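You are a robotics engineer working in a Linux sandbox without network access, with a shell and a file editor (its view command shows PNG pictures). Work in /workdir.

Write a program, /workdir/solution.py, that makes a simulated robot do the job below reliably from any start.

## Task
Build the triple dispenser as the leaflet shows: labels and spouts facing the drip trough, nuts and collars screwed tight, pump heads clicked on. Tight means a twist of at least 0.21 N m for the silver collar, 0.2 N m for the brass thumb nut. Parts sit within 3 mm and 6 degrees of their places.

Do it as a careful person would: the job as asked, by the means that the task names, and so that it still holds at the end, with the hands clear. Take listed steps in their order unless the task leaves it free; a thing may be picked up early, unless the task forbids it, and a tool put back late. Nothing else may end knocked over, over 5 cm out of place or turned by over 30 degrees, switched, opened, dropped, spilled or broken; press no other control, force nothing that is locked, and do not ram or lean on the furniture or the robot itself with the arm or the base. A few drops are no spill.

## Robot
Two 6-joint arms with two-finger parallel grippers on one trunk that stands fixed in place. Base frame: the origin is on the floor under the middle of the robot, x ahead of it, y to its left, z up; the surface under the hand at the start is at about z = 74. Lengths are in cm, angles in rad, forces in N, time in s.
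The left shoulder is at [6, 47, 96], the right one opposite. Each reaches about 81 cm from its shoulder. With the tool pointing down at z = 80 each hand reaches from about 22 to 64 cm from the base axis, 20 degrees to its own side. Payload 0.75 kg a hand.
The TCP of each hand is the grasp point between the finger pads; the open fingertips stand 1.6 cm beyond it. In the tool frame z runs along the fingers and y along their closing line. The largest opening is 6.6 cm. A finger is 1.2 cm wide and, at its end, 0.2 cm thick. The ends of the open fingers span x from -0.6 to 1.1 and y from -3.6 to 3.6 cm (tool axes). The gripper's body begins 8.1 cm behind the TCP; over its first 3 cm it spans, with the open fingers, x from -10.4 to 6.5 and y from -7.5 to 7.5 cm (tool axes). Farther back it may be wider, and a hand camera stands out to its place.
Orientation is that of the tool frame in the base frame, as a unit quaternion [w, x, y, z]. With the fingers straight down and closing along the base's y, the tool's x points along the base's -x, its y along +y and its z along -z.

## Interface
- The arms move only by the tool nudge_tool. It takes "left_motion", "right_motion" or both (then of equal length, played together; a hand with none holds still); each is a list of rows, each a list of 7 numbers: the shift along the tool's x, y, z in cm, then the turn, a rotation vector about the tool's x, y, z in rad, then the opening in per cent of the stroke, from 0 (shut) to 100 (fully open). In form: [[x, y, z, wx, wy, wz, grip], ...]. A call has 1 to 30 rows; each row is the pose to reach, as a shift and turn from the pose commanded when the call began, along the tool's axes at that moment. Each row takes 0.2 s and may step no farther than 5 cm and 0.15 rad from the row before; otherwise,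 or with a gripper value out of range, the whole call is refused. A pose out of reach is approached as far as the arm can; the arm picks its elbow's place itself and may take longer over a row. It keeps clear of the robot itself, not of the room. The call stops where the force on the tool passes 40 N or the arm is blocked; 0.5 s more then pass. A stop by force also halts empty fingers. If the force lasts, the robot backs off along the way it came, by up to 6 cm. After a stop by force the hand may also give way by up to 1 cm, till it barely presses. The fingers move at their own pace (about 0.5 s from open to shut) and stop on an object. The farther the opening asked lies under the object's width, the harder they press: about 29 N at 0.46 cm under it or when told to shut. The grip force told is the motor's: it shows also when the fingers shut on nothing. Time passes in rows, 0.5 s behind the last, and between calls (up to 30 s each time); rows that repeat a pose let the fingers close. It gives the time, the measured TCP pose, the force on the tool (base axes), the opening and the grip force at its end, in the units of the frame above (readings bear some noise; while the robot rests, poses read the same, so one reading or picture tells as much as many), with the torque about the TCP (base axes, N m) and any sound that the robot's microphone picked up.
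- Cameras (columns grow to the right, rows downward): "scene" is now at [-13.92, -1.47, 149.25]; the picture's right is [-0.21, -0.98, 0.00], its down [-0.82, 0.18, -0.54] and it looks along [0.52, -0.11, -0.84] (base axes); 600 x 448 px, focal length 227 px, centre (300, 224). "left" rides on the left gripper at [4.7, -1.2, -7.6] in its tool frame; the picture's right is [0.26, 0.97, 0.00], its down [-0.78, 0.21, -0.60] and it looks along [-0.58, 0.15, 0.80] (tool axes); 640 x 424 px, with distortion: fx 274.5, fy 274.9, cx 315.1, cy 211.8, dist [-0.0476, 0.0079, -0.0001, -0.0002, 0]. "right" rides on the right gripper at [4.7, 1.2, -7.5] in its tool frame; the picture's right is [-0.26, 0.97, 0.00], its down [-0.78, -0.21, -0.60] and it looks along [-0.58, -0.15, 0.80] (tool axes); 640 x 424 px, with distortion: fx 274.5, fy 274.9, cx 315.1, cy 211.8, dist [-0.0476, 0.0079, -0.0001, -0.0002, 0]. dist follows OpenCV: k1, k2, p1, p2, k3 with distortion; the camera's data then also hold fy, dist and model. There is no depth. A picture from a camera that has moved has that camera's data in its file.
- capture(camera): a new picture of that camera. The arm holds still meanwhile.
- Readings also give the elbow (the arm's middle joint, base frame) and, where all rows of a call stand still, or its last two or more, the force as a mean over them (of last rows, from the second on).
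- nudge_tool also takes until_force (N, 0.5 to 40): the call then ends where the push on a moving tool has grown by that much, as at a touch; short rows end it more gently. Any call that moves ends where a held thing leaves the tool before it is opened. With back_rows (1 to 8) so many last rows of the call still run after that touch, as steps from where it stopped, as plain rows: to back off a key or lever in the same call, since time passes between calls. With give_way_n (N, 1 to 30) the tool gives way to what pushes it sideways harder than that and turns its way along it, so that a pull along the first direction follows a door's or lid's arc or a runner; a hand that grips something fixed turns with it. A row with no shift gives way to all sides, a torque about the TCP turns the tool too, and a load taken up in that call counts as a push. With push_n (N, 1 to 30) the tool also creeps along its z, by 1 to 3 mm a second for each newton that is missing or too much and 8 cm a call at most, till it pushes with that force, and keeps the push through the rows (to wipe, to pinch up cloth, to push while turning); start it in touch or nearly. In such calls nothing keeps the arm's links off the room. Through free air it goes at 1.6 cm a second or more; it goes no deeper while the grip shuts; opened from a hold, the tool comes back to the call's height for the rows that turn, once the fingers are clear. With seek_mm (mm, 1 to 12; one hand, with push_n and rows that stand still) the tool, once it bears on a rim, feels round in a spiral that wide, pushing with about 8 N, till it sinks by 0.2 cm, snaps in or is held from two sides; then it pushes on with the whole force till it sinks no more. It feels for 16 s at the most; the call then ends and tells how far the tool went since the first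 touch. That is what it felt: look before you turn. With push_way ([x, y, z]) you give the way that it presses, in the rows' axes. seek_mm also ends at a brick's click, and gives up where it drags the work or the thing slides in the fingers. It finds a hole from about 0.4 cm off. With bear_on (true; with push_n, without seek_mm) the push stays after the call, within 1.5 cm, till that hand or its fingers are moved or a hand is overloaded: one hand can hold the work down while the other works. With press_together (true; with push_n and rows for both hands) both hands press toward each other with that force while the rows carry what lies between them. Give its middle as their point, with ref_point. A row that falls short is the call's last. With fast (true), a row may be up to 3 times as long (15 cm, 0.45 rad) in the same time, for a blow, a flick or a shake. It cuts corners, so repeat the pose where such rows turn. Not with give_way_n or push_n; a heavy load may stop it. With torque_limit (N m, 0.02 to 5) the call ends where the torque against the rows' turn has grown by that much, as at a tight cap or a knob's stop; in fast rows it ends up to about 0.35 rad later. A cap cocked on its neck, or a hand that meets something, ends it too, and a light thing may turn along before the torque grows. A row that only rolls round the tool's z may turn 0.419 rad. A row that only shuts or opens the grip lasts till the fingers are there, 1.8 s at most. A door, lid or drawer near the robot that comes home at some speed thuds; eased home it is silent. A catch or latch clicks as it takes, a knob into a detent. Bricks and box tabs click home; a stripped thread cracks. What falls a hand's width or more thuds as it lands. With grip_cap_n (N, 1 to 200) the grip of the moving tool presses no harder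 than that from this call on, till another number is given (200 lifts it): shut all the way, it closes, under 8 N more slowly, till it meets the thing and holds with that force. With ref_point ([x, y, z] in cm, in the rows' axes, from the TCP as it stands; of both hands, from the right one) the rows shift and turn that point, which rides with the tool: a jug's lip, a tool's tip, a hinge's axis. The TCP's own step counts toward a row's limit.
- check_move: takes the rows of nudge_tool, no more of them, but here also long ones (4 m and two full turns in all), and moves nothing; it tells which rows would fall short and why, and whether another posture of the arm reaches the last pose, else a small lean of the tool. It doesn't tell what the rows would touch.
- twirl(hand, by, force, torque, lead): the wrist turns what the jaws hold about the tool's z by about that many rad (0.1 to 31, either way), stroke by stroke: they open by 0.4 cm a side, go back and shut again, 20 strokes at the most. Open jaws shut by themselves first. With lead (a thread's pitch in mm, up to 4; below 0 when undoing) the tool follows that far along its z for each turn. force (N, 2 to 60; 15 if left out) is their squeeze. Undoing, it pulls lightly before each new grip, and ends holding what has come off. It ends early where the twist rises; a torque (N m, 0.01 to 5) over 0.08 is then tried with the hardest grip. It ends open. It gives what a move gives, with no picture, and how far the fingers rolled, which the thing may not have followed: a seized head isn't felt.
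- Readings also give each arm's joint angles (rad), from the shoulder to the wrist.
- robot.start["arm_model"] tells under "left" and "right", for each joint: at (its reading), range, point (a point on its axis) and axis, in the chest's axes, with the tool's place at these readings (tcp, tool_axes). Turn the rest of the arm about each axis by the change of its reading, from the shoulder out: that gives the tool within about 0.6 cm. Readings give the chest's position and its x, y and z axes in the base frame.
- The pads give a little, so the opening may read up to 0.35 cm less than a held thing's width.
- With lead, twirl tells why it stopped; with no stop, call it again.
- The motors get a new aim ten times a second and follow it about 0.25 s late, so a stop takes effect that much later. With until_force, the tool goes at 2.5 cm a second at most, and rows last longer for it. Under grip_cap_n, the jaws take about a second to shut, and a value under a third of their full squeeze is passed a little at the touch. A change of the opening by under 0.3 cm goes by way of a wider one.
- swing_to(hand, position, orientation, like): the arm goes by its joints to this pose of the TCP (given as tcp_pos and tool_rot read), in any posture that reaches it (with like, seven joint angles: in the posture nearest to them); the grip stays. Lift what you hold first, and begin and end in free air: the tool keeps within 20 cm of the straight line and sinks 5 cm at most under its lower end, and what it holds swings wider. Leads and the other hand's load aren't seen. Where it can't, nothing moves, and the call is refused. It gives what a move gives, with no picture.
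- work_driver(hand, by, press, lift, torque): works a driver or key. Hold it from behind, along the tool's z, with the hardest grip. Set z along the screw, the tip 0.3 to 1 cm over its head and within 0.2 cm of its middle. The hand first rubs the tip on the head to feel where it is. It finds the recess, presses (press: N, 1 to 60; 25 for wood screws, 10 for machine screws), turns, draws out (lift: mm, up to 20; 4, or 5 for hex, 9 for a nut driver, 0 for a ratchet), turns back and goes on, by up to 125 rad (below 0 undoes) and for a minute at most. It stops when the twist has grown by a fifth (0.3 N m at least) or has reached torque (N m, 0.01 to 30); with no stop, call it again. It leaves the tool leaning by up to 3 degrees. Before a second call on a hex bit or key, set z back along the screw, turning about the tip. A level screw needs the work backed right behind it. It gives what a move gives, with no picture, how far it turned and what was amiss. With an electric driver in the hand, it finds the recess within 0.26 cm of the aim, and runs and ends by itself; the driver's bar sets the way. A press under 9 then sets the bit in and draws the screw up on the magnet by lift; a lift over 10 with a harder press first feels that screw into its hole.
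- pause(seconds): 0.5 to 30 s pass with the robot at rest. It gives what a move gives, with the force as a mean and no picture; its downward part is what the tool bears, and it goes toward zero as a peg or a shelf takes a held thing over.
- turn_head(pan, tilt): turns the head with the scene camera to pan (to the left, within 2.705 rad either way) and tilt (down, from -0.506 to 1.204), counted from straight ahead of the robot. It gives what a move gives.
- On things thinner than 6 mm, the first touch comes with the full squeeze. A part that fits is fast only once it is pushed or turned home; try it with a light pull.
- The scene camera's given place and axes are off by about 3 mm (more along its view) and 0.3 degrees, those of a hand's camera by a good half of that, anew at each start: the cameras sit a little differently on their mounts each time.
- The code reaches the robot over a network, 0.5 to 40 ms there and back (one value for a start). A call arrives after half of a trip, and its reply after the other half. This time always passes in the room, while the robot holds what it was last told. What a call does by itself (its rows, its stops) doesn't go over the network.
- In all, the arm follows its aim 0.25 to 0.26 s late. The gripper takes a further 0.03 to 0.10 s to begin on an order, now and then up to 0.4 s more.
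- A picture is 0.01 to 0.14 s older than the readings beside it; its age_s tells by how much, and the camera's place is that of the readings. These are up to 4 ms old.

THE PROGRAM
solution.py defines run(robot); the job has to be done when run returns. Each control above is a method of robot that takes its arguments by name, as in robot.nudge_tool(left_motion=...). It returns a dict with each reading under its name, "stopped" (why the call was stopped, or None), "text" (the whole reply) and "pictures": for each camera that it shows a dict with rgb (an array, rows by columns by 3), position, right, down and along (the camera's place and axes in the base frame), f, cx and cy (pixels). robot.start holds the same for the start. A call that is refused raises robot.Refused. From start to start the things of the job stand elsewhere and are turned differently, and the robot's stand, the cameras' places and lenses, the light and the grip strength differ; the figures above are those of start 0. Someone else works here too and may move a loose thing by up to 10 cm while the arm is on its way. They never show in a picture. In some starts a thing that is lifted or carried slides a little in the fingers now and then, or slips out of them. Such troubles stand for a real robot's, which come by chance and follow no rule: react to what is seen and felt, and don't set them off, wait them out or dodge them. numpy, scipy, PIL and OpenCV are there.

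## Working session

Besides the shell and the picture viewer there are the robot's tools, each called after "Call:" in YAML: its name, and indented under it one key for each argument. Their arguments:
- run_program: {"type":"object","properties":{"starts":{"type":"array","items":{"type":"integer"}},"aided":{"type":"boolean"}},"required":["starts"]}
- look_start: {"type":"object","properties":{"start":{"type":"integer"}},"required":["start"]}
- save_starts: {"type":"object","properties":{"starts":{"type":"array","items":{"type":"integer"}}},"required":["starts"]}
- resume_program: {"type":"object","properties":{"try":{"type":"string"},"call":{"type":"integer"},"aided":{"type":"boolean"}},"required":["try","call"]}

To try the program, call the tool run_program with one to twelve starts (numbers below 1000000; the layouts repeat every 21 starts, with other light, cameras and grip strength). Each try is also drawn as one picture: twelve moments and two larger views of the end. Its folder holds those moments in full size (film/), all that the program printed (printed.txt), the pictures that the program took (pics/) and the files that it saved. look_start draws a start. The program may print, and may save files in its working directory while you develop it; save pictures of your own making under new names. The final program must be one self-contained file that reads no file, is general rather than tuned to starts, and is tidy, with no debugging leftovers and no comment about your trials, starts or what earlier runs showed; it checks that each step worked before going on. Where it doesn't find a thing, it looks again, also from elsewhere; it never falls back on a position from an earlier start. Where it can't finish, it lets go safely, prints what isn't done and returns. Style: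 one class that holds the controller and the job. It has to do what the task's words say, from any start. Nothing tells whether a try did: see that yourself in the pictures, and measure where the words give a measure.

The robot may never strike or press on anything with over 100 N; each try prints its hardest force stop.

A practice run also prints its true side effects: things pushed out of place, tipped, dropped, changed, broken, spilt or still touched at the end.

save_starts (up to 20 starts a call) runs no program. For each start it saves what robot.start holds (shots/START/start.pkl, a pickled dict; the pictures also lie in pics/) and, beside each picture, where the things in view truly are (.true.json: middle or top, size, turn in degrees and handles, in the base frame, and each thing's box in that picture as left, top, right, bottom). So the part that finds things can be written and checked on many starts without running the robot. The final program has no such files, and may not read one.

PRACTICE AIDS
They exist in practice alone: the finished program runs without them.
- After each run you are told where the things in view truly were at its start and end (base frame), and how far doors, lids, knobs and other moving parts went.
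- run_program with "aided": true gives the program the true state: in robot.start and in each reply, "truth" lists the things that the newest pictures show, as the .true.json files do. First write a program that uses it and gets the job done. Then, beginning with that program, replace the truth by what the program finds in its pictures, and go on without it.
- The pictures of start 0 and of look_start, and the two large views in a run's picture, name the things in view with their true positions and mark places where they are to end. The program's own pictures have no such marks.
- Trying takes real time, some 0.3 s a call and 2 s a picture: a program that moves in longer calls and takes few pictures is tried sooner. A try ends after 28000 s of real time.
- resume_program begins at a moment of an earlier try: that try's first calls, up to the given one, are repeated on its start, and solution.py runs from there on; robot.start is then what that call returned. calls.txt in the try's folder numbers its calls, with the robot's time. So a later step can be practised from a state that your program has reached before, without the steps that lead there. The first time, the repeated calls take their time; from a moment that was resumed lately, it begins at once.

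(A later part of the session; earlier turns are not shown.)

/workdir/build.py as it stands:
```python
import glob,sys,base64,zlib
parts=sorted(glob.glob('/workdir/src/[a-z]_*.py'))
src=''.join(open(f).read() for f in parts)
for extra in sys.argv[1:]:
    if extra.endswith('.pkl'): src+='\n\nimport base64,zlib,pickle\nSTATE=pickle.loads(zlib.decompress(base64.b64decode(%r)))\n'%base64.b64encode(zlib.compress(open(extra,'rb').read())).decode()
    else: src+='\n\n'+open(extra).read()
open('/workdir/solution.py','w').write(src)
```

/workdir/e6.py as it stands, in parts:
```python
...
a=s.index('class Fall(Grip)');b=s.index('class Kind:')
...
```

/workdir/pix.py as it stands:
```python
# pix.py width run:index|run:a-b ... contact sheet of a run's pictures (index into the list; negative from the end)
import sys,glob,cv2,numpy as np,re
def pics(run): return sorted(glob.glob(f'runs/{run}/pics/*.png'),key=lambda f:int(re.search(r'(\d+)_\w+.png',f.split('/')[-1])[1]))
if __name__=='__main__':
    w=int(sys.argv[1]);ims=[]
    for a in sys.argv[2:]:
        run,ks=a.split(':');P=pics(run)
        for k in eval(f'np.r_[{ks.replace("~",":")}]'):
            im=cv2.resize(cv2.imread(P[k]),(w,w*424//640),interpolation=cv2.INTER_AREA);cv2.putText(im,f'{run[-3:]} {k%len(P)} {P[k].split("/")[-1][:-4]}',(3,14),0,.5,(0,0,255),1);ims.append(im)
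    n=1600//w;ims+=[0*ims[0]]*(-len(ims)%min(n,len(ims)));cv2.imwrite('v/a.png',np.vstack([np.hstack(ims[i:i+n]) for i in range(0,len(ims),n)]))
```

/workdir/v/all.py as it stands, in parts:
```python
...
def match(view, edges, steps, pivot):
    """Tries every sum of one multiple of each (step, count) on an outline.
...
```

```bash
cd /workdir; (python3 dry.py 0 1 2 3 4 5 6 7 8 9 > v/d1.txt 2>&1 &  python3 dry.py 10 11 12 13 14 15 16 17 18 19 > v/d2.txt 2>&1; wait); python3 - <<'E'
import re
for l in open('v/d1.txt').readlines()+open('v/d2.txt').readlines():
    w=l.split()
    if '|' not in l: print(l.rstrip()[:200]);continue
    print(w[0],sum('>' in x for x in w),'by',' '.join(x for x in w if re.match(r'(rack|stan|nut|coll):\w+\^?$',x)),l[l.index('!!!'):l.index('|')] if '!!!' in l else '',l.count('NOWIT'),w[w.index('|')+1])
E
```

```text
0 9 by rack:r0 nut:r14 nut:l0 coll:r0 coll:r0 coll:r7  0 1202s
1 12 by rack:l14 nut:r21 nut:l0 coll:r0 coll:r7 coll:r0  0 1280s
2 7 by rack:l14 nut:r7 nut:l0 coll:r0 coll:r7 coll:l14  0 1150s
3 2 by rack:r0 nut:r0 nut:l0 coll:r0 coll:r0 coll:r0  0 1050s
4 7 by rack:l14 nut:r28 nut:l0 coll:r0 coll:r0 coll:r0  0 1178s
5 9 by rack:r28 nut:r21 nut:l0 coll:r0 coll:r0 coll:r0  0 1228s
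6 6 by rack:r14 nut:r7 nut:l0 coll:r21 coll:r0 coll:r7  0 1141s
7 9 by rack:l14 nut:r7 nut:l0 coll:r0 coll:r7 stan:r0 coll:r0 stan:r0  0 1206s
8 6 by rack:r0 nut:l0 nut:r7 nut:l0 coll:r0 coll:r0 coll:r7  0 1122s
9 6 by rack:l21 nut:r14 nut:l0 coll:r0 coll:r28 coll:r21  0 1133s
10 7 by rack:r7 nut:l0 nut:r0 nut:l0 coll:r0 coll:r0 coll:r0  0 1181s
11 7 by rack:r21 nut:r0 nut:l0 coll:r35 coll:r28 coll:r7  0 1159s
12 6 by rack:r7 nut:r0 nut:l0 coll:r0 coll:r0 coll:r0  0 1149s
13 7 by rack:r14 coll:r0 stan:r0 coll:r0  0 783s
14 7 by rack:r0 nut:r35 nut:l0 coll:r0 coll:r0 coll:r0  0 1151s
15 7 by rack:r14 nut:r21 nut:l0 coll:r0 coll:r0 coll:r7  0 1154s
16 3 by rack:r0 coll:r7 coll:r0  0 683s
17 5 by rack:r0 coll:r7 coll:r0  0 719s
18 7 by rack:l28 coll:r0 coll:r7  0 763s
19 4 by rack:r0 coll:r0 coll:r7  0 686s
```

```bash
cd /workdir; python3 build.py; cat > lint.py <<'E'
import ast,builtins,re,collections
s=open('solution.py').read();t=ast.parse(s);compile(s,'s','exec')
names=collections.Counter(re.findall(r'\w+',s))
defs=[n.name for n in ast.walk(t) if isinstance(n,(ast.FunctionDef,ast.ClassDef))]
st={n.id for n in ast.walk(t) if isinstance(n,ast.Name) and isinstance(n.ctx,ast.Store)}|set(defs)|{a.arg for a in ast.walk(t) if isinstance(a,ast.arg)}|{(a.asname or a.name) for n in ast.walk(t) if isinstance(n,(ast.Import,ast.ImportFrom)) for a in n.names}|{h.name for h in ast.walk(t) if isinstance(h,ast.ExceptHandler)}
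print('unused',[d for d in st if d and names[d]<2],'undefined',{n.id for n in ast.walk(t) if isinstance(n,ast.Name)}-st-set(dir(builtins)),'max',max(map(len,s.split('\n'))),len(s.split('\n')))
B=[n for n in t.body if isinstance(n,ast.ClassDef) and n.name=='Builder'][0]
m=[f.name for f in B.body if isinstance(f,ast.FunctionDef)];at=[n for n in ast.walk(B) if isinstance(n,ast.Attribute) and getattr(n.value,'id','')=='self']
sto={n.attr for n in at if isinstance(n.ctx,ast.Store)}
print('dup',[x for x in set(m) if m.count(x)>1],'clash',sto&set(m),'missing',{n.attr for n in at}-sto-set(m))
E
python3 lint.py; cp -r src src_029; diff <(cat src_028/*.py) <(cat src/*.py) | grep -c '^[<>]'
```

```text
unused ['run'] undefined set() max 155 2794
dup [] clash set() missing set()
86
```

```bash
cd /workdir; grep -H "Giving up" runs/0{18,19,20,21,22,23,24,25,26,27}_*/printed.txt 2>/dev/null | sed 's/runs\///; s/\/printed.txt//' | cut -c1-110; echo; cat runs/02[278]_*/printed.txt | grep -o "Trouble: .*" | sed 's/\[.*//' | cut -c10-70 | sort | uniq -c | sort -rn | head -40
```

```text
018_start22:Giving up: not found: trough.
018_start23:Giving up: the nut does not get tight.
018_start24:Giving up: the body wash does not go in.
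018_start26:Giving up: the bar was not caught.
018_start28:Giving up: there is no way to move the head.
018_start30:Giving up: the trough is not where it should be.
027_start84:Giving up: the fingers do not get around the grid.
027_start85:Giving up: the right arm was stopped in row 4 (right hand): the force on the tool passed its limit
027_start86:Giving up: the fallen conditioner is out of reach.
027_start88:Giving up: the fallen conditioner is out of reach.
027_start90:Giving up: the fallen conditioner is out of reach.

     18 the pump is not where it should be.
     10 the place of the nut is out of reach.
      8 there is no way to move the bar.
      3 the trough slipped from the fingers.
      3 the rack is not where it should be.
      2 the trough is not where it should be.
      2 the fingers do not get around the nut.
      2 the fingers do not get around the collar.
      2 the bar slipped from the fingers.
      1 the sleeve slipped from the fingers.
      1 the rack slipped from the fingers.
      1 the nut slipped from the fingers.
      1 the nut is not where it should be.
      1 the head slipped from the fingers.
      1 the head does not sit right.
      1 the grid is not where it should be.
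      1 the grid does not sit right.
      1 the fingers do not get around the body wash.
      1 the fingers do not get around the bar.
      1 the conditioner slipped from the fingers.
      1 the conditioner is not where it should be.
      1 the conditioner does not go in.
      1 the bar was not caught.
```

Call:
run_program:
  starts: [111,107,117,118,119,120,121,122,123,124,125,126]

```text
start 111: the program ran to its end; ended at 1804 s after 1276 calls; force stops 0; side effects: none; picture: runs/029_start111/film.png
truly, at the start (base frame, cm): dispenser rack middle [47.5, -1.0, 80.2], turned -87.0 degrees; shampoo bottle middle [60.6, 15.0, 80.3], turned -13.0 degrees; white pump middle [50.2, -28.3, 81.5], turned 83.0 degrees; conditioner bottle middle [26.3, 18.3, 80.3], turned 166.0 degrees; white pump middle [49.5, -33.8, 81.5], turned 83.0 degrees; body wash bottle middle [63.9, 23.9, 80.3], turned -65.0 degrees; white pump middle [48.9, -39.3, 81.5], turned 83.0 degrees; spacer sleeve middle [29.3, 35.0, 78.3], turned 69.0 degrees; spacer sleeve middle [35.2, 36.9, 78.3], turned 81.0 degrees; lock bar middle [61.1, -4.6, 75.6], turned -89.0 degrees; drip trough middle [34.9, 6.3, 75.3], turned -78.0 degrees; drip grid middle [38.0, -27.7, 75.7], turned 113.0 degrees; silver collar middle [70.3, -33.5, 74.9], turned -29.0 degrees; black pump head middle [65.1, -51.1, 75.0], turned -18.0 degrees; silver collar middle [57.8, -24.6, 74.9], turned 3.0 degrees; black pump head middle [51.7, -49.4, 75.0], turned -14.0 degrees
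truly, at the end (base frame, cm): dispenser rack middle [36.6, -9.7, 80.2], turned -92.0 degrees; shampoo bottle middle [39.2, -2.7, 81.1], turned -92.0 degrees; white pump middle [39.2, -2.7, 84.1], turned 141.0 degrees; conditioner bottle middle [38.9, -9.7, 81.1], turned -92.0 degrees; white pump middle [38.9, -9.8, 84.1], turned 116.0 degrees; body wash bottle middle [38.7, -16.8, 81.1], turned -93.0 degrees; white pump middle [38.7, -16.8, 84.1], turned 118.0 degrees; spacer sleeve middle [38.5, -22.6, 80.5], turned 6.0 degrees; spacer sleeve middle [39.3, 3.0, 80.5], turned 31.0 degrees; lock bar middle [39.0, -9.7, 85.0], turned 88.0 degrees; drip trough middle [33.3, -9.7, 76.1], turned -92.0 degrees; drip grid middle [33.4, -9.6, 76.9], turned 88.0 degrees; silver collar middle [38.7, -16.8, 87.0], turned -14.0 degrees; black pump head middle [37.0, -16.7, 90.7], turned -92.0 degrees; silver collar middle [39.2, -2.7, 87.0], turned -111.0 degrees; black pump head middle [37.2, -9.7, 90.7], turned -92.0 degrees
The dispenser is built.

start 107: the program ran to its end; ended at 2160 s after 1464 calls; force stops 1, the hardest at 40 N; side effects: none; picture: runs/029_start107/film.png
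truly, at the start (base frame, cm): dispenser rack middle [45.8, 6.7, 80.2], turned -92.0 degrees; shampoo bottle middle [44.2, 28.6, 80.3], turned 175.0 degrees; white pump middle [57.2, -14.6, 81.5], turned 82.0 degrees; conditioner bottle middle [58.2, 43.2, 80.3], turned 165.0 degrees; white pump middle [56.4, -20.1, 81.5], turned 82.0 degrees; body wash bottle middle [34.2, 28.5, 80.3], turned -122.0 degrees; white pump middle [55.7, -25.5, 81.5], turned 82.0 degrees; spacer sleeve middle [29.8, 39.5, 78.3], turned 125.0 degrees; spacer sleeve middle [48.8, 34.8, 78.3], turned 105.0 degrees; lock bar middle [58.4, 7.3, 75.6], turned -83.0 degrees; drip trough middle [33.4, 2.4, 75.3], turned -97.0 degrees; drip grid middle [32.1, -29.1, 75.7], turned -77.0 degrees; silver collar middle [26.7, 17.1, 74.9], turned 23.0 degrees; black pump head middle [51.4, -35.2, 75.0], turned 160.0 degrees; silver collar middle [47.8, -12.3, 74.9], turned -115.0 degrees; black pump head middle [40.2, -41.1, 75.0], turned -60.0 degrees
truly, at the end (base frame, cm): dispenser rack middle [36.1, -9.0, 80.2], turned -85.0 degrees; shampoo bottle middle [37.8, -1.8, 81.1], turned -85.0 degrees; white pump middle [37.8, -1.8, 84.1], turned 94.0 degrees; conditioner bottle middle [38.4, -8.8, 81.1], turned -86.0 degrees; white pump middle [38.4, -8.9, 84.1], turned 108.0 degrees; body wash bottle middle [39.0, -15.9, 81.1], turned -85.0 degrees; white pump middle [39.0, -15.9, 84.1], turned 108.0 degrees; spacer sleeve middle [37.1, 3.9, 80.5], turned 81.0 degrees; spacer sleeve middle [39.6, -21.5, 80.5], turned 34.0 degrees; lock bar middle [38.5, -8.9, 85.0], turned -85.0 degrees; drip trough middle [32.8, -9.3, 76.1], turned -85.0 degrees; drip grid middle [32.8, -9.1, 76.9], turned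 -85.0 degrees; silver collar middle [37.8, -1.8, 87.0], turned 98.0 degrees; black pump head middle [36.7, -9.0, 90.7], turned -85.0 degrees; silver collar middle [39.0, -15.9, 87.0], turned -122.0 degrees; black pump head middle [37.3, -16.0, 90.7], turned -85.0 degrees
Trouble: the fingers do not get around the nut.
Trouble: the head does not sit right.
The dispenser is built.

start 117: the program ran to its end; ended at 1930 s after 1304 calls; force stops 0; side effects: none; picture: runs/029_start117/film.png
truly, at the start (base frame, cm): dispenser rack middle [42.3, 6.0, 80.2], turned 101.0 degrees; shampoo bottle middle [62.5, 46.8, 80.3], turned 25.0 degrees; white pump middle [55.5, -27.4, 81.5], turned 72.0 degrees; conditioner bottle middle [54.1, 46.8, 80.3], turned -104.0 degrees; white pump middle [53.7, -32.7, 81.5], turned 72.0 degrees; body wash bottle middle [45.7, 36.1, 80.3], turned -6.0 degrees; white pump middle [52.0, -37.9, 81.5], turned 72.0 degrees; spacer sleeve middle [33.9, 43.6, 78.3], turned 123.0 degrees; spacer sleeve middle [38.3, 34.6, 78.3], turned 58.0 degrees; lock bar middle [58.6, 4.5, 75.6], turned -85.0 degrees; drip trough middle [36.3, -15.4, 75.3], turned 178.0 degrees; drip grid middle [29.1, -30.6, 75.7], turned -93.0 degrees; silver collar middle [43.1, -36.4, 74.9], turned 102.0 degrees; black pump head middle [52.3, -47.6, 75.0], turned -138.0 degrees; silver collar middle [51.0, -17.1, 74.9], turned 81.0 degrees; black pump head middle [37.4, -33.9, 75.0], turned 13.0 degrees
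truly, at the end (base frame, cm): dispenser rack middle [38.4, -8.0, 80.2], turned 96.0 degrees; shampoo bottle middle [37.0, -15.2, 81.1], turned 96.0 degrees; white pump middle [35.3, -1.4, 84.1], turned 91.0 degrees; conditioner bottle middle [36.1, -8.3, 81.1], turned 97.0 degrees; white pump middle [36.1, -8.3, 84.1], turned 112.0 degrees; body wash bottle middle [35.3, -1.4, 81.1], turned 97.0 degrees; white pump middle [37.0, -15.3, 84.1], turned 107.0 degrees; spacer sleeve middle [34.7, 4.4, 80.5], turned 68.0 degrees; spacer sleeve middle [37.6, -21.0, 80.5], turned 20.0 degrees; lock bar middle [36.2, -8.4, 85.0], turned -84.0 degrees; drip trough middle [41.9, -7.6, 76.1], turned -84.0 degrees; drip grid middle [42.0, -7.5, 76.9], turned -84.0 degrees; silver collar middle [36.1, -8.3, 87.0], turned -169.0 degrees; black pump head middle [38.7, -15.0, 90.7], turned 97.0 degrees; silver collar middle [35.3, -1.4, 87.0], turned 50.0 degrees; black pump head middle [37.0, -1.2, 90.7], turned 98.0 degrees
Trouble: the fingers do not get around the bar.
Trouble: the fingers do not get around the nut.
Trouble: the head does not sit right.
The dispenser is built.

start 118: the program ran to its end; ended at 1313 s after 699 calls; force stops 0; side effects: none; picture: runs/029_start118/film.png
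truly, at the start (base frame, cm): dispenser rack middle [48.0, 0.2, 80.2], turned -96.0 degrees; shampoo bottle middle [61.8, 20.2, 80.3], turned -145.0 degrees; white pump middle [59.4, -23.7, 81.5], turned 80.0 degrees; conditioner bottle middle [49.2, 35.4, 80.3], turned 57.0 degrees; white pump middle [58.5, -29.2, 81.5], turned 80.0 degrees; body wash bottle middle [56.8, 48.1, 80.3], turned 58.0 degrees; white pump middle [57.5, -34.6, 81.5], turned 80.0 degrees; spacer sleeve middle [41.6, 31.7, 78.3], turned 126.0 degrees; spacer sleeve middle [57.6, 31.9, 78.3], turned 109.0 degrees; lock bar middle [62.5, -3.0, 75.6], turned -78.0 degrees; drip trough middle [36.5, -0.5, 75.3], turned -93.0 degrees; drip grid middle [33.9, -25.6, 75.7], turned -96.0 degrees; silver collar middle [69.1, -23.2, 74.9], turned 11.0 degrees; black pump head middle [30.8, -9.6, 75.0], turned -5.0 degrees; silver collar middle [44.0, -34.6, 74.9], turned -109.0 degrees; black pump head middle [42.9, -44.1, 75.0], turned 76.0 degrees
truly, at the end (base frame, cm): dispenser rack middle [35.9, -9.2, 80.2], turned -91.0 degrees; shampoo bottle middle [61.8, 20.2, 80.3], turned -145.0 degrees; white pump middle [59.4, -23.7, 81.5], turned 80.0 degrees; conditioner bottle middle [49.2, 35.4, 80.3], turned 57.0 degrees; white pump middle [58.5, -29.2, 81.5], turned 80.0 degrees; body wash bottle middle [56.8, 48.1, 80.3], turned 58.0 degrees; white pump middle [57.5, -34.6, 81.5], turned 80.0 degrees; spacer sleeve middle [41.6, 31.7, 78.3], turned 126.0 degrees; spacer sleeve middle [57.6, 31.9, 78.3], turned 109.0 degrees; lock bar middle [62.5, -3.0, 75.6], turned -78.0 degrees; drip trough middle [32.4, -9.2, 76.1], turned 90.0 degrees; drip grid middle [36.9, -34.9, 75.4], turned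 -79.0 degrees; silver collar middle [69.1, -23.2, 74.9], turned 11.0 degrees; black pump head middle [50.3, -53.2, 75.0], turned -75.0 degrees; silver collar middle [44.0, -34.6, 74.9], turned -109.0 degrees; black pump head middle [43.8, -44.1, 75.0], turned 74.0 degrees
Trouble: the grid slipped from the fingers.
Trouble: the grid was not caught.
Trouble: the grid was not caught.
Trouble: the grid was not caught.
Trouble: the grid was not caught.
Trouble: the grid was not caught.
Trouble: the grid was not caught.
Trouble: the grid is not where it should be.
Trouble: the fingers do not get around the grid.
Trouble: the grid was not caught.
Giving up: the grid was not caught.
Not fitted: 1 x grid, 1 x shampoo, 1 x conditioner, 1 x body wash, 2 x sleeve, 1 x bar, 2 x nut, 3 x pump, 3 x collar, 3 x head

start 119: the program ran to its end; ended at 1855 s after 1302 calls; force stops 0; side effects: none; picture: runs/029_start119/film.png
truly, at the start (base frame, cm): dispenser rack middle [47.4, -5.5, 80.2], turned -92.0 degrees; shampoo bottle middle [36.2, 34.0, 80.3], turned -114.0 degrees; white pump middle [69.9, -22.6, 81.5], turned 81.0 degrees; conditioner bottle middle [59.7, 20.1, 80.3], turned 25.0 degrees; white pump middle [69.0, -28.1, 81.5], turned 81.0 degrees; body wash bottle middle [45.9, 16.6, 80.3], turned 162.0 degrees; white pump middle [68.1, -33.5, 81.5], turned 81.0 degrees; spacer sleeve middle [48.4, 25.2, 78.3], turned 82.0 degrees; spacer sleeve middle [47.1, 39.4, 78.3], turned 81.0 degrees; lock bar middle [59.4, -2.2, 75.6], turned -87.0 degrees; drip trough middle [31.2, 4.8, 75.3], turned -77.0 degrees; drip grid middle [26.3, -31.9, 75.7], turned -92.0 degrees; silver collar middle [30.7, -12.4, 74.9], turned 53.0 degrees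; black pump head middle [37.1, -36.6, 75.0], turned 151.0 degrees; silver collar middle [56.7, -26.8, 74.9], turned 3.0 degrees; black pump head middle [34.4, -23.7, 75.0], turned 25.0 degrees
truly, at the end (base frame, cm): dispenser rack middle [33.9, -9.0, 80.2], turned -91.0 degrees; shampoo bottle middle [36.2, -1.9, 81.1], turned -92.0 degrees; white pump middle [36.3, -1.9, 84.1], turned 87.0 degrees; conditioner bottle middle [36.1, -9.0, 81.1], turned -92.0 degrees; white pump middle [36.1, -9.0, 84.1], turned 87.0 degrees; body wash bottle middle [36.0, -16.0, 81.1], turned -93.0 degrees; white pump middle [36.1, -16.0, 84.1], turned 143.0 degrees; spacer sleeve middle [36.0, -21.8, 80.5], turned 22.0 degrees; spacer sleeve middle [36.3, 3.8, 80.5], turned 32.0 degrees; lock bar middle [36.2, -8.9, 85.0], turned -91.0 degrees; drip trough middle [30.3, -9.0, 76.1], turned 89.0 degrees; drip grid middle [30.4, -8.9, 76.9], turned -91.0 degrees; silver collar middle [36.0, -16.0, 87.0], turned 25.0 degrees; black pump head middle [34.4, -8.9, 90.7], turned -92.0 degrees; silver collar middle [36.2, -1.9, 87.0], turned 15.0 degrees; black pump head middle [34.5, -2.0, 90.7], turned -89.0 degrees
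Trouble: the fingers do not get around the nut.
Trouble: the pump is not where it should be.
The dispenser is built.

start 120: the program ran to its end; ended at 1867 s after 1264 calls; force stops 0; side effects: none; picture: runs/029_start120/film.png
truly, at the start (base frame, cm): dispenser rack middle [48.3, 0.8, 80.2], turned -94.0 degrees; shampoo bottle middle [70.7, 27.5, 80.3], turned 5.0 degrees; white pump middle [68.8, -18.7, 81.5], turned 81.0 degrees; conditioner bottle middle [33.2, 19.5, 80.3], turned 86.0 degrees; white pump middle [68.0, -24.2, 81.5], turned 81.0 degrees; body wash bottle middle [60.6, 27.9, 80.3], turned -175.0 degrees; white pump middle [67.2, -29.6, 81.5], turned 81.0 degrees; spacer sleeve middle [44.8, 36.6, 78.3], turned 123.0 degrees; spacer sleeve middle [45.9, 30.5, 78.3], turned 99.0 degrees; lock bar middle [61.8, 3.5, 75.6], turned -94.0 degrees; drip trough middle [34.4, -2.8, 75.3], turned -88.0 degrees; drip grid middle [34.4, -25.8, 75.7], turned 91.0 degrees; silver collar middle [59.7, -21.3, 74.9], turned 85.0 degrees; black pump head middle [61.9, -49.8, 75.0], turned -7.0 degrees; silver collar middle [47.8, -34.1, 74.9], turned 145.0 degrees; black pump head middle [46.5, -22.4, 75.0], turned -163.0 degrees
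truly, at the end (base frame, cm): dispenser rack middle [36.4, -9.2, 80.2], turned -89.0 degrees; shampoo bottle middle [38.6, -2.1, 81.1], turned -90.0 degrees; white pump middle [38.6, -2.1, 84.1], turned 140.0 degrees; conditioner bottle middle [38.7, -9.2, 81.1], turned -90.0 degrees; white pump middle [38.7, -9.2, 84.1], turned 94.0 degrees; body wash bottle middle [38.8, -16.1, 81.1], turned -90.0 degrees; white pump middle [38.8, -16.1, 84.1], turned 99.0 degrees; spacer sleeve middle [38.5, 3.6, 80.5], turned 87.0 degrees; spacer sleeve middle [38.7, -22.0, 80.5], turned 28.0 degrees; lock bar middle [38.7, -9.3, 85.0], turned -89.0 degrees; drip trough middle [33.0, -9.1, 76.1], turned -89.0 degrees; drip grid middle [33.1, -9.0, 76.9], turned -89.0 degrees; silver collar middle [38.6, -2.1, 87.0], turned 118.0 degrees; black pump head middle [37.1, -16.1, 90.7], turned -89.0 degrees; silver collar middle [38.8, -16.1, 87.0], turned 146.0 degrees; black pump head middle [37.0, -9.3, 90.7], turned -89.0 degrees
The dispenser is built.

start 121: the program ran to its end; ended at 1630 s after 1141 calls; force stops 0; side effects: none; picture: runs/029_start121/film.png
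truly, at the start (base frame, cm): dispenser rack middle [42.3, -12.2, 80.2], turned -100.0 degrees; shampoo bottle middle [51.6, 12.0, 80.3], turned 67.0 degrees; white pump middle [58.8, -29.8, 81.5], turned 98.0 degrees; conditioner bottle middle [31.8, 19.7, 80.3], turned 101.0 degrees; white pump middle [59.6, -35.3, 81.5], turned 98.0 degrees; body wash bottle middle [41.7, 14.5, 80.3], turned 9.0 degrees; white pump middle [60.3, -40.7, 81.5], turned 98.0 degrees; spacer sleeve middle [33.2, 27.9, 78.3], turned 68.0 degrees; spacer sleeve middle [43.3, 22.5, 78.3], turned 94.0 degrees; lock bar middle [59.5, -8.0, 75.6], turned -90.0 degrees; drip trough middle [29.5, -9.0, 75.3], turned 95.0 degrees; drip grid middle [37.8, -55.9, 75.7], turned 165.0 degrees; silver collar middle [38.1, -33.8, 74.9], turned -159.0 degrees; black pump head middle [33.0, -44.3, 75.0], turned -104.0 degrees; silver collar middle [51.1, -36.9, 74.9], turned 141.0 degrees; black pump head middle [60.4, -53.1, 75.0], turned 36.0 degrees
truly, at the end (base frame, cm): dispenser rack middle [35.4, -9.5, 80.2], turned -87.0 degrees; shampoo bottle middle [37.3, -2.4, 81.1], turned -87.0 degrees; white pump middle [37.2, -2.3, 84.1], turned 137.0 degrees; conditioner bottle middle [37.5, -9.3, 81.1], turned -87.0 degrees; white pump middle [37.5, -9.2, 84.1], turned 137.0 degrees; body wash bottle middle [38.0, -16.3, 81.1], turned -89.0 degrees; white pump middle [38.0, -16.3, 84.1], turned 136.0 degrees; spacer sleeve middle [37.1, 3.4, 80.5], turned 36.0 degrees; spacer sleeve middle [38.3, -22.1, 80.5], turned 35.0 degrees; lock bar middle [37.7, -9.3, 85.0], turned -87.0 degrees; drip trough middle [32.0, -9.7, 76.1], turned 93.0 degrees; drip grid middle [32.0, -9.6, 76.9], turned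 -87.0 degrees; silver collar middle [37.3, -2.4, 87.0], turned -138.0 degrees; black pump head middle [35.9, -9.4, 90.7], turned -86.0 degrees; silver collar middle [38.0, -16.3, 87.0], turned 174.0 degrees; black pump head middle [36.3, -16.4, 90.7], turned -87.0 degrees
The dispenser is built.

start 122: the program ran to its end; ended at 696 s after 470 calls; force stops 0; side effects: none; picture: runs/029_start122/film.png
truly, at the start (base frame, cm): dispenser rack middle [44.1, -9.0, 80.2], turned -97.0 degrees; shampoo bottle middle [41.3, 18.7, 80.3], turned 160.0 degrees; white pump middle [58.0, -28.8, 81.5], turned 87.0 degrees; conditioner bottle middle [30.4, 11.7, 80.3], turned -152.0 degrees; white pump middle [57.7, -34.3, 81.5], turned 87.0 degrees; body wash bottle middle [61.1, 15.1, 80.3], turned 103.0 degrees; white pump middle [57.4, -39.8, 81.5], turned 87.0 degrees; spacer sleeve middle [40.6, 37.9, 78.3], turned 102.0 degrees; spacer sleeve middle [44.3, 30.0, 78.3], turned 101.0 degrees; lock bar middle [59.7, -6.8, 75.6], turned -92.0 degrees; drip trough middle [30.6, -4.5, 75.3], turned -90.0 degrees; drip grid middle [35.0, -37.4, 75.7], turned 22.0 degrees; silver collar middle [31.0, -19.2, 74.9], turned -78.0 degrees; black pump head middle [41.0, -51.5, 75.0], turned -52.0 degrees; silver collar middle [49.4, -30.6, 74.9], turned 42.0 degrees; black pump head middle [50.9, -41.0, 75.0], turned -178.0 degrees
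truly, at the end (base frame, cm): dispenser rack middle [36.4, -10.3, 80.2], turned -92.0 degrees; shampoo bottle middle [38.9, -3.4, 81.1], turned -91.0 degrees; white pump middle [58.0, -28.8, 81.5], turned 87.0 degrees; conditioner bottle middle [38.7, -10.3, 81.1], turned -92.0 degrees; white pump middle [57.7, -34.3, 81.5], turned 87.0 degrees; body wash bottle middle [38.5, -17.3, 81.1], turned -92.0 degrees; white pump middle [57.4, -39.8, 81.5], turned 87.0 degrees; spacer sleeve middle [39.2, 2.4, 80.5], turned 57.0 degrees; spacer sleeve middle [38.2, -23.2, 80.5], turned 40.0 degrees; lock bar middle [64.7, -5.0, 74.2], turned -94.0 degrees; drip trough middle [32.9, -10.2, 76.1], turned -92.0 degrees; drip grid middle [32.9, -10.2, 76.9], turned 88.0 degrees; silver collar middle [29.2, -30.8, 74.9], turned -94.0 degrees; black pump head middle [41.0, -51.5, 75.0], turned -52.0 degrees; silver collar middle [49.4, -30.6, 74.9], turned 42.0 degrees; black pump head middle [50.9, -41.0, 75.0], turned -178.0 degrees
Trouble: the bar slipped from the fingers.
Trouble: the bar was not caught.
Trouble: the bar was not caught.
Trouble: there is no way to move the bar.
Trouble: there is no way to move the bar.
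Trouble: there is no way to move the bar.
Trouble: there is no way to move the bar.
Trouble: there is no way to move the bar.
Trouble: there is no way to move the bar.
Trouble: there is no way to move the bar.
Giving up: there is no way to move the bar.
Not fitted: 1 x bar, 2 x nut, 3 x pump, 3 x collar, 3 x head

start 123: the program ran to its end; ended at 2042 s after 1402 calls; force stops 0; side effects: none; picture: runs/029_start123/film.png
truly, at the start (base frame, cm): dispenser rack middle [53.1, -0.2, 80.2], turned -89.0 degrees; shampoo bottle middle [36.2, 48.1, 80.3], turned 83.0 degrees; white pump middle [64.7, -25.8, 81.5], turned 86.0 degrees; conditioner bottle middle [56.2, 20.7, 80.3], turned 52.0 degrees; white pump middle [64.3, -31.3, 81.5], turned 86.0 degrees; body wash bottle middle [48.5, 39.3, 80.3], turned 166.0 degrees; white pump middle [63.9, -36.8, 81.5], turned 86.0 degrees; spacer sleeve middle [46.3, 28.2, 78.3], turned 61.0 degrees; spacer sleeve middle [41.6, 39.1, 78.3], turned 113.0 degrees; lock bar middle [64.6, 4.0, 75.6], turned -89.0 degrees; drip trough middle [36.2, 1.8, 75.3], turned 62.0 degrees; drip grid middle [34.5, -29.4, 75.7], turned -99.0 degrees; silver collar middle [55.9, -27.5, 74.9], turned 71.0 degrees; black pump head middle [52.9, -20.6, 75.0], turned 38.0 degrees; silver collar middle [31.9, -12.4, 74.9], turned -9.0 degrees; black pump head middle [49.4, -33.2, 75.0], turned 21.0 degrees
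truly, at the end (base frame, cm): dispenser rack middle [36.1, -9.5, 80.2], turned -90.0 degrees; shampoo bottle middle [38.3, -2.6, 81.1], turned -91.0 degrees; white pump middle [38.2, -2.5, 84.1], turned 118.0 degrees; conditioner bottle middle [38.3, -9.6, 81.1], turned -90.0 degrees; white pump middle [38.4, -9.6, 84.1], turned 112.0 degrees; body wash bottle middle [38.4, -16.5, 81.1], turned -91.0 degrees; white pump middle [38.4, -16.4, 84.1], turned 123.0 degrees; spacer sleeve middle [38.3, -22.3, 80.5], turned 1.0 degrees; spacer sleeve middle [38.3, 3.2, 80.5], turned 67.0 degrees; lock bar middle [38.3, -9.4, 85.0], turned -90.0 degrees; drip trough middle [32.7, -9.5, 76.1], turned -90.0 degrees; drip grid middle [32.8, -9.4, 76.9], turned -90.0 degrees; silver collar middle [38.3, -2.6, 87.0], turned 99.0 degrees; black pump head middle [36.6, -9.6, 90.7], turned -89.0 degrees; silver collar middle [38.3, -9.6, 87.0], turned -40.0 degrees; black pump head middle [36.6, -2.6, 90.7], turned -89.0 degrees
Trouble: the grid is not where it should be.
The dispenser is built.

start 124: the program ran to its end; ended at 2046 s after 1391 calls; force stops 0; side effects: none; picture: runs/029_start124/film.png
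truly, at the start (base frame, cm): dispenser rack middle [43.6, -7.5, 80.2], turned -89.0 degrees; shampoo bottle middle [44.1, 16.2, 80.3], turned 159.0 degrees; white pump middle [60.6, -29.2, 81.5], turned 86.0 degrees; conditioner bottle middle [28.5, 15.2, 80.3], turned -17.0 degrees; white pump middle [60.2, -34.7, 81.5], turned 86.0 degrees; body wash bottle middle [51.4, 39.1, 80.3], turned -96.0 degrees; white pump middle [59.8, -40.1, 81.5], turned 86.0 degrees; spacer sleeve middle [33.4, 26.2, 78.3], turned 97.0 degrees; spacer sleeve middle [37.8, 33.6, 78.3], turned 74.0 degrees; lock bar middle [55.4, -8.9, 75.6], turned -86.0 degrees; drip trough middle [31.6, -6.6, 75.3], turned -88.0 degrees; drip grid middle [27.4, -38.5, 75.7], turned -87.0 degrees; silver collar middle [32.4, -21.2, 74.9], turned 23.0 degrees; black pump head middle [51.4, -55.4, 75.0], turned 90.0 degrees; silver collar middle [37.1, -28.8, 74.9], turned -111.0 degrees; black pump head middle [39.7, -39.2, 75.0], turned -22.0 degrees
truly, at the end (base frame, cm): dispenser rack middle [36.4, -11.5, 80.2], turned -97.0 degrees; shampoo bottle middle [39.6, -4.8, 81.1], turned -97.0 degrees; white pump middle [39.6, -4.8, 84.1], turned 121.0 degrees; conditioner bottle middle [38.7, -11.7, 81.1], turned -97.0 degrees; white pump middle [38.7, -11.7, 84.1], turned 124.0 degrees; body wash bottle middle [37.8, -18.7, 81.1], turned -98.0 degrees; white pump middle [37.8, -18.6, 84.1], turned 108.0 degrees; spacer sleeve middle [37.0, -24.5, 80.5], turned 56.0 degrees; spacer sleeve middle [40.3, 0.9, 80.5], turned 22.0 degrees; lock bar middle [38.6, -11.7, 85.0], turned 82.0 degrees; drip trough middle [33.0, -11.1, 76.1], turned -97.0 degrees; drip grid middle [33.1, -10.9, 76.9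], turned -97.0 degrees; silver collar middle [39.6, -4.8, 87.0], turned -101.0 degrees; black pump head middle [36.1, -18.4, 90.7], turned -101.0 degrees; silver collar middle [37.8, -18.7, 87.0], turned 173.0 degrees; black pump head middle [37.9, -4.6, 90.7], turned -95.0 degrees
Trouble: the collar is not where it should be.
Trouble: the nut is not where it should be.
Trouble: the rack is not where it should be.
The dispenser is built.

start 125: the program ran to its end; ended at 668 s after 453 calls; force stops 0; side effects: none; picture: runs/029_start125/film.png
truly, at the start (base frame, cm): dispenser rack middle [46.5, -13.8, 80.2], turned -91.0 degrees; shampoo bottle middle [31.8, -13.8, 80.3], turned -11.0 degrees; white pump middle [53.2, -36.4, 81.5], turned 85.0 degrees; conditioner bottle middle [47.1, 24.6, 80.3], turned -55.0 degrees; white pump middle [52.7, -41.9, 81.5], turned 85.0 degrees; body wash bottle middle [61.1, 23.4, 80.3], turned -45.0 degrees; white pump middle [52.3, -47.4, 81.5], turned 85.0 degrees; spacer sleeve middle [45.7, 11.8, 78.3], turned 110.0 degrees; spacer sleeve middle [35.0, 27.9, 78.3], turned 54.0 degrees; lock bar middle [62.1, -6.2, 75.6], turned -96.0 degrees; drip trough middle [35.9, -29.8, 75.3], turned -86.0 degrees; drip grid middle [28.4, -44.5, 75.7], turned -83.0 degrees; silver collar middle [63.5, -43.6, 74.9], turned -134.0 degrees; black pump head middle [57.9, -28.9, 75.0], turned 85.0 degrees; silver collar middle [47.1, -63.1, 74.9], turned 129.0 degrees; black pump head middle [64.1, -51.5, 75.0], turned -86.0 degrees
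truly, at the end (base frame, cm): dispenser rack middle [36.8, -10.2, 80.2], turned -92.0 degrees; shampoo bottle middle [39.3, -3.2, 81.1], turned -94.0 degrees; white pump middle [53.2, -36.4, 81.5], turned 85.0 degrees; conditioner bottle middle [39.0, -10.2, 81.1], turned -93.0 degrees; white pump middle [52.7, -41.9, 81.5], turned 85.0 degrees; body wash bottle middle [38.8, -17.2, 81.1], turned -92.0 degrees; white pump middle [52.3, -47.4, 81.5], turned 85.0 degrees; spacer sleeve middle [38.7, -23.1, 80.5], turned 60.0 degrees; spacer sleeve middle [39.5, 2.6, 80.5], turned 26.0 degrees; lock bar middle [62.4, -1.8, 75.6], turned -97.0 degrees; drip trough middle [33.3, -10.0, 76.1], turned -92.0 degrees; drip grid middle [33.2, -10.1, 76.9], turned -92.0 degrees; silver collar middle [63.5, -43.6, 74.9], turned -134.0 degrees; black pump head middle [57.9, -28.9, 75.0], turned 85.0 degrees; silver collar middle [47.1, -63.1, 74.9], turned 129.0 degrees; black pump head middle [64.1, -51.5, 75.0], turned -86.0 degrees
Trouble: the bar slipped from the fingers.
Trouble: the fingers do not get around the bar.
Trouble: the bar was not caught.
Trouble: there is no way to move the bar.
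Trouble: there is no way to move the bar.
Trouble: there is no way to move the bar.
Trouble: there is no way to move the bar.
Trouble: there is no way to move the bar.
Trouble: there is no way to move the bar.
Trouble: there is no way to move the bar.
Giving up: there is no way to move the bar.
Not fitted: 1 x bar, 2 x nut, 3 x pump, 3 x collar, 3 x head

start 126: the program ran to its end; ended at 1231 s after 711 calls; force stops 0; side effects: none; picture: runs/029_start126/film.png
truly, at the start (base frame, cm): dispenser rack middle [43.5, -12.2, 80.2], turned -90.0 degrees; shampoo bottle middle [41.1, 8.0, 80.3], turned -99.0 degrees; white pump middle [55.4, -35.7, 81.5], turned 86.0 degrees; conditioner bottle middle [67.8, 19.1, 80.3], turned -175.0 degrees; white pump middle [55.0, -41.2, 81.5], turned 86.0 degrees; body wash bottle middle [43.3, 37.8, 80.3], turned -125.0 degrees; white pump middle [54.5, -46.6, 81.5], turned 86.0 degrees; spacer sleeve middle [34.4, 33.1, 78.3], turned 102.0 degrees; spacer sleeve middle [47.5, 24.7, 78.3], turned 85.0 degrees; lock bar middle [63.0, -7.0, 75.6], turned -89.0 degrees; drip trough middle [30.8, -12.3, 75.3], turned -87.0 degrees; drip grid middle [31.3, -33.9, 75.7], turned -106.0 degrees; silver collar middle [57.1, -27.0, 74.9], turned -100.0 degrees; black pump head middle [64.5, -32.5, 75.0], turned 179.0 degrees; silver collar middle [42.0, -52.9, 74.9], turned -157.0 degrees; black pump head middle [32.5, -52.5, 75.0], turned -21.0 degrees
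truly, at the end (base frame, cm): dispenser rack middle [35.6, -9.3, 80.2], turned -91.0 degrees; shampoo bottle middle [38.0, -2.3, 81.1], turned -91.0 degrees; white pump middle [55.4, -35.7, 81.5], turned 86.0 degrees; conditioner bottle middle [39.2, -9.5, 81.5], turned -91.0 degrees; white pump middle [55.0, -41.2, 81.5], turned 86.0 degrees; body wash bottle middle [39.2, -16.4, 81.5], turned -91.0 degrees; white pump middle [54.5, -46.6, 81.5], turned 86.0 degrees; spacer sleeve middle [38.2, 3.5, 80.5], turned 62.0 degrees; spacer sleeve middle [37.5, -22.2, 80.5], turned -7.0 degrees; lock bar middle [40.4, -9.4, 86.2], turned -90.0 degrees; drip trough middle [32.2, -9.1, 76.1], turned -92.0 degrees; drip grid middle [32.1, -9.1, 76.9], turned -92.0 degrees; silver collar middle [57.1, -27.0, 74.9], turned -100.0 degrees; black pump head middle [64.5, -32.5, 75.0], turned 179.0 degrees; silver collar middle [42.0, -52.9, 74.9], turned -157.0 degrees; black pump head middle [32.5, -52.5, 75.0], turned -21.0 degrees
Trouble: the bar slipped from the fingers.
Trouble: the bar is not where it should be.
Trouble: the bar is not where it should be.
Trouble: the bar is not where it should be.
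Trouble: there is no way to move the bar.
Trouble: there is no way to move the bar.
Trouble: there is no way to move the bar.
Trouble: there is no way to move the bar.
Trouble: there is no way to move the bar.
Trouble: there is no way to move the bar.
Giving up: there is no way to move the bar.
Not fitted: 1 x bar, 2 x nut, 3 x pump, 3 x collar, 3 x head
```

```bash
cd /workdir; rm -f v/a.png v/b.png; python3 pix.py 400 028_start111:0 >/dev/null; python3 pix.py 400 029_start122:-16~0; cp v/a.png v/b.png; python3 pix.py 400 029_start125:-16~0
```

```text
(no output)
```

View /workdir/v/b.png

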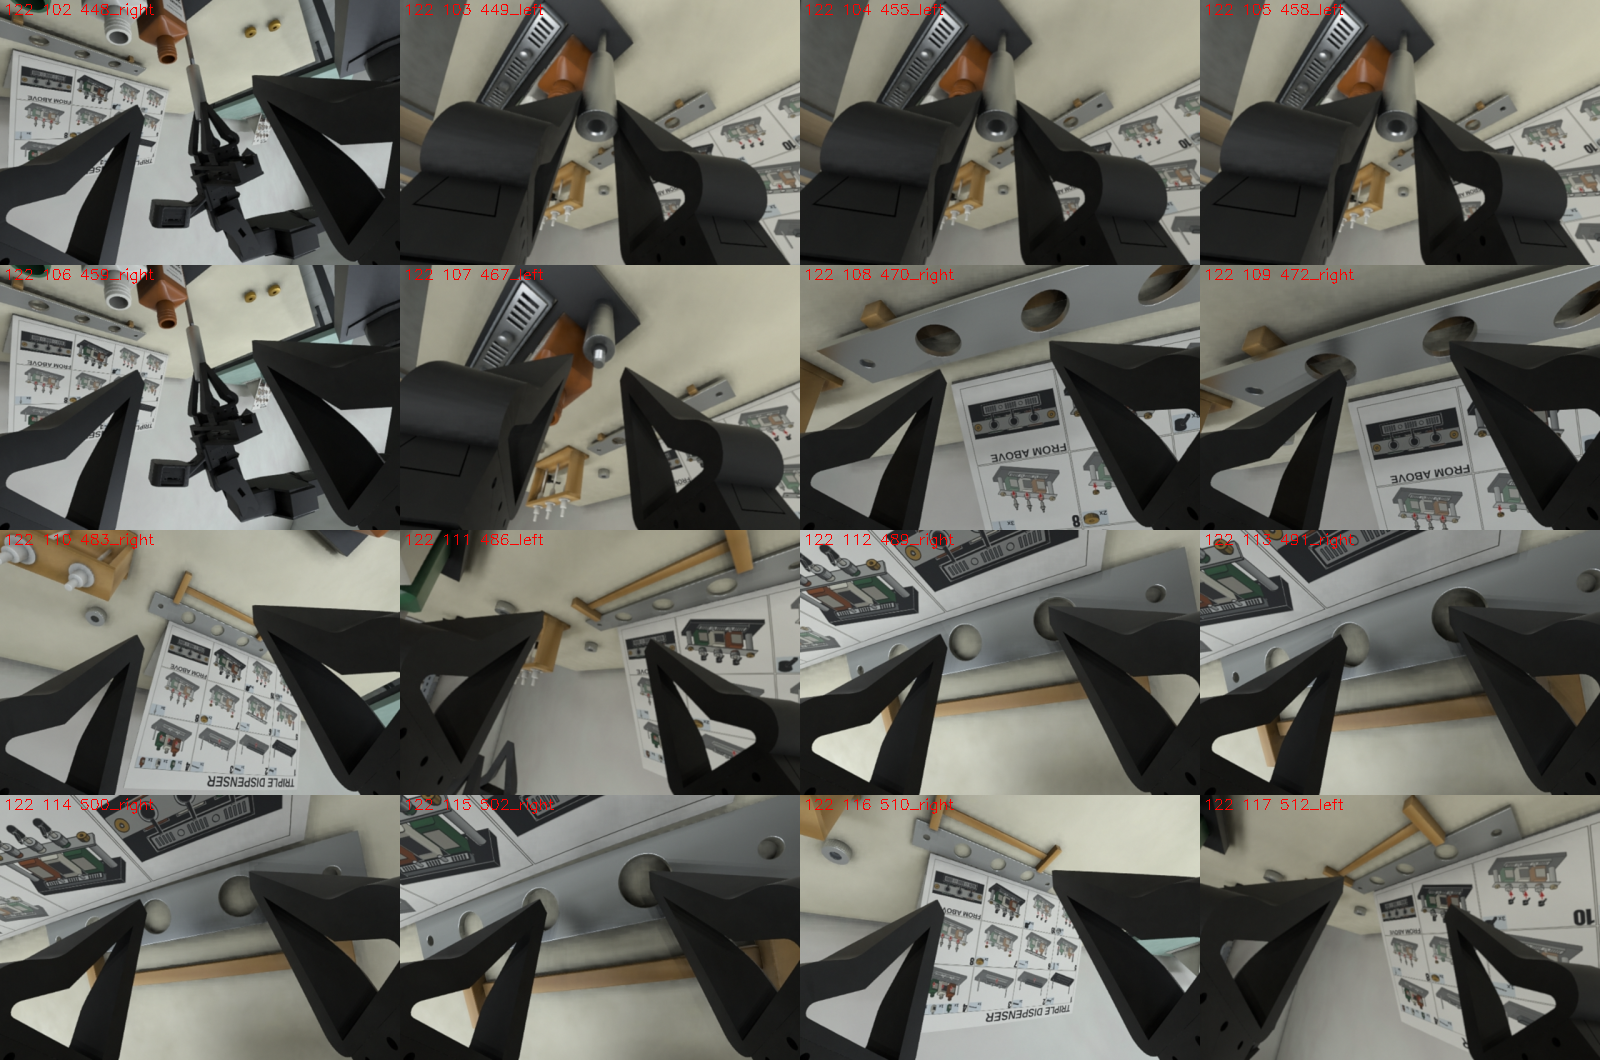

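View /workdir/v/a.png

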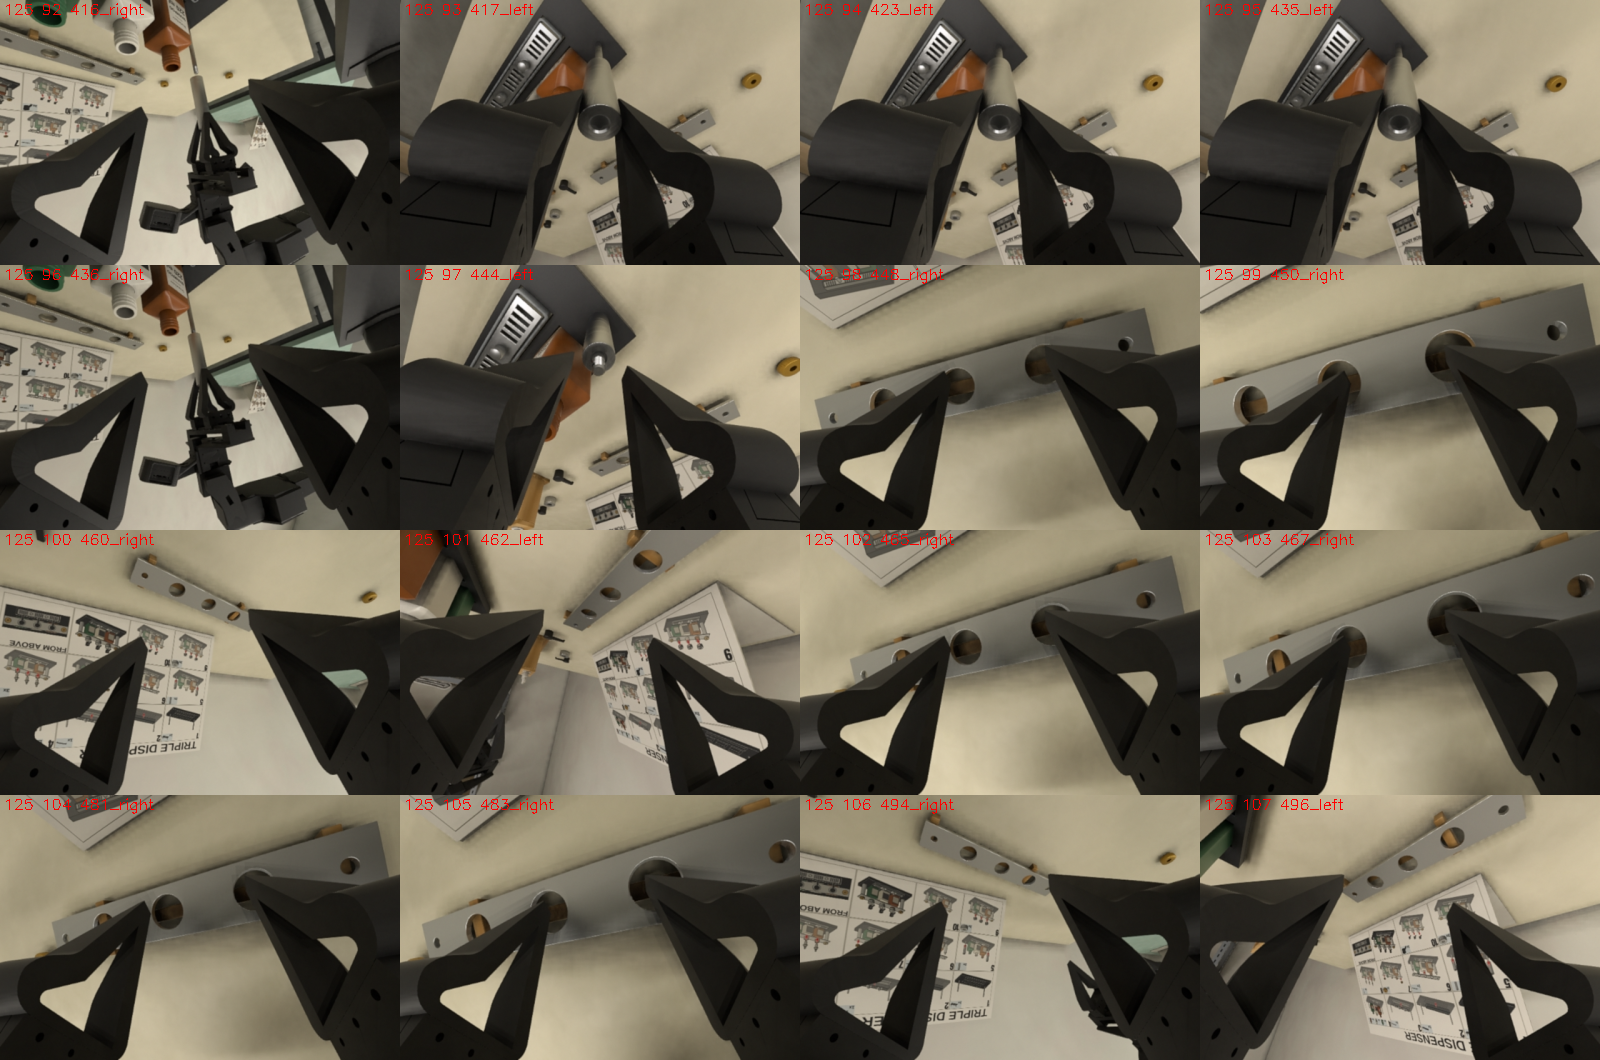

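```bash
cd /workdir; rm -f v/a.png v/b.png; python3 pix.py 320 029_start126:-100~0~4; cp v/a.png v/b.png; python3 pix.py 320 029_start118:-130~0~5; grep -n "^HAND\|HAND," src/e_kin.py | head -3; cat build.py; ls *.py | tr '\n' ' ' | sed 's/t[0-9]*.py //g'
```

```text
5:UPPER, FORE, HAND, CRANK = 30.59, 30.0, 19.97, 0.196
import glob,sys,base64,zlib
parts=sorted(glob.glob('/workdir/src/[a-z]_*.py'))
src=''.join(open(f).read() for f in parts)
for extra in sys.argv[1:]:
    if extra.endswith('.pkl'): src+='\n\nimport base64,zlib,pickle\nSTATE=pickle.loads(zlib.decompress(base64.b64decode(%r)))\n'%base64.b64encode(zlib.compress(open(extra,'rb').read())).decode()
    else: src+='\n\n'+open(extra).read()
open('/workdir/solution.py','w').write(src)
ba.py build.py cam.py cases.py crop.py devlib.py dry.py e1.py e10.py e11.py e2.py e29.py e3.py e30.py e31.py e32.py e4.py e5.py e6.py e7.py e8.py e9.py linlr.py ov.py pix.py pl.py replay.py rp.py sheeshow.py solution.py ssub.py t1shapes.py 
```

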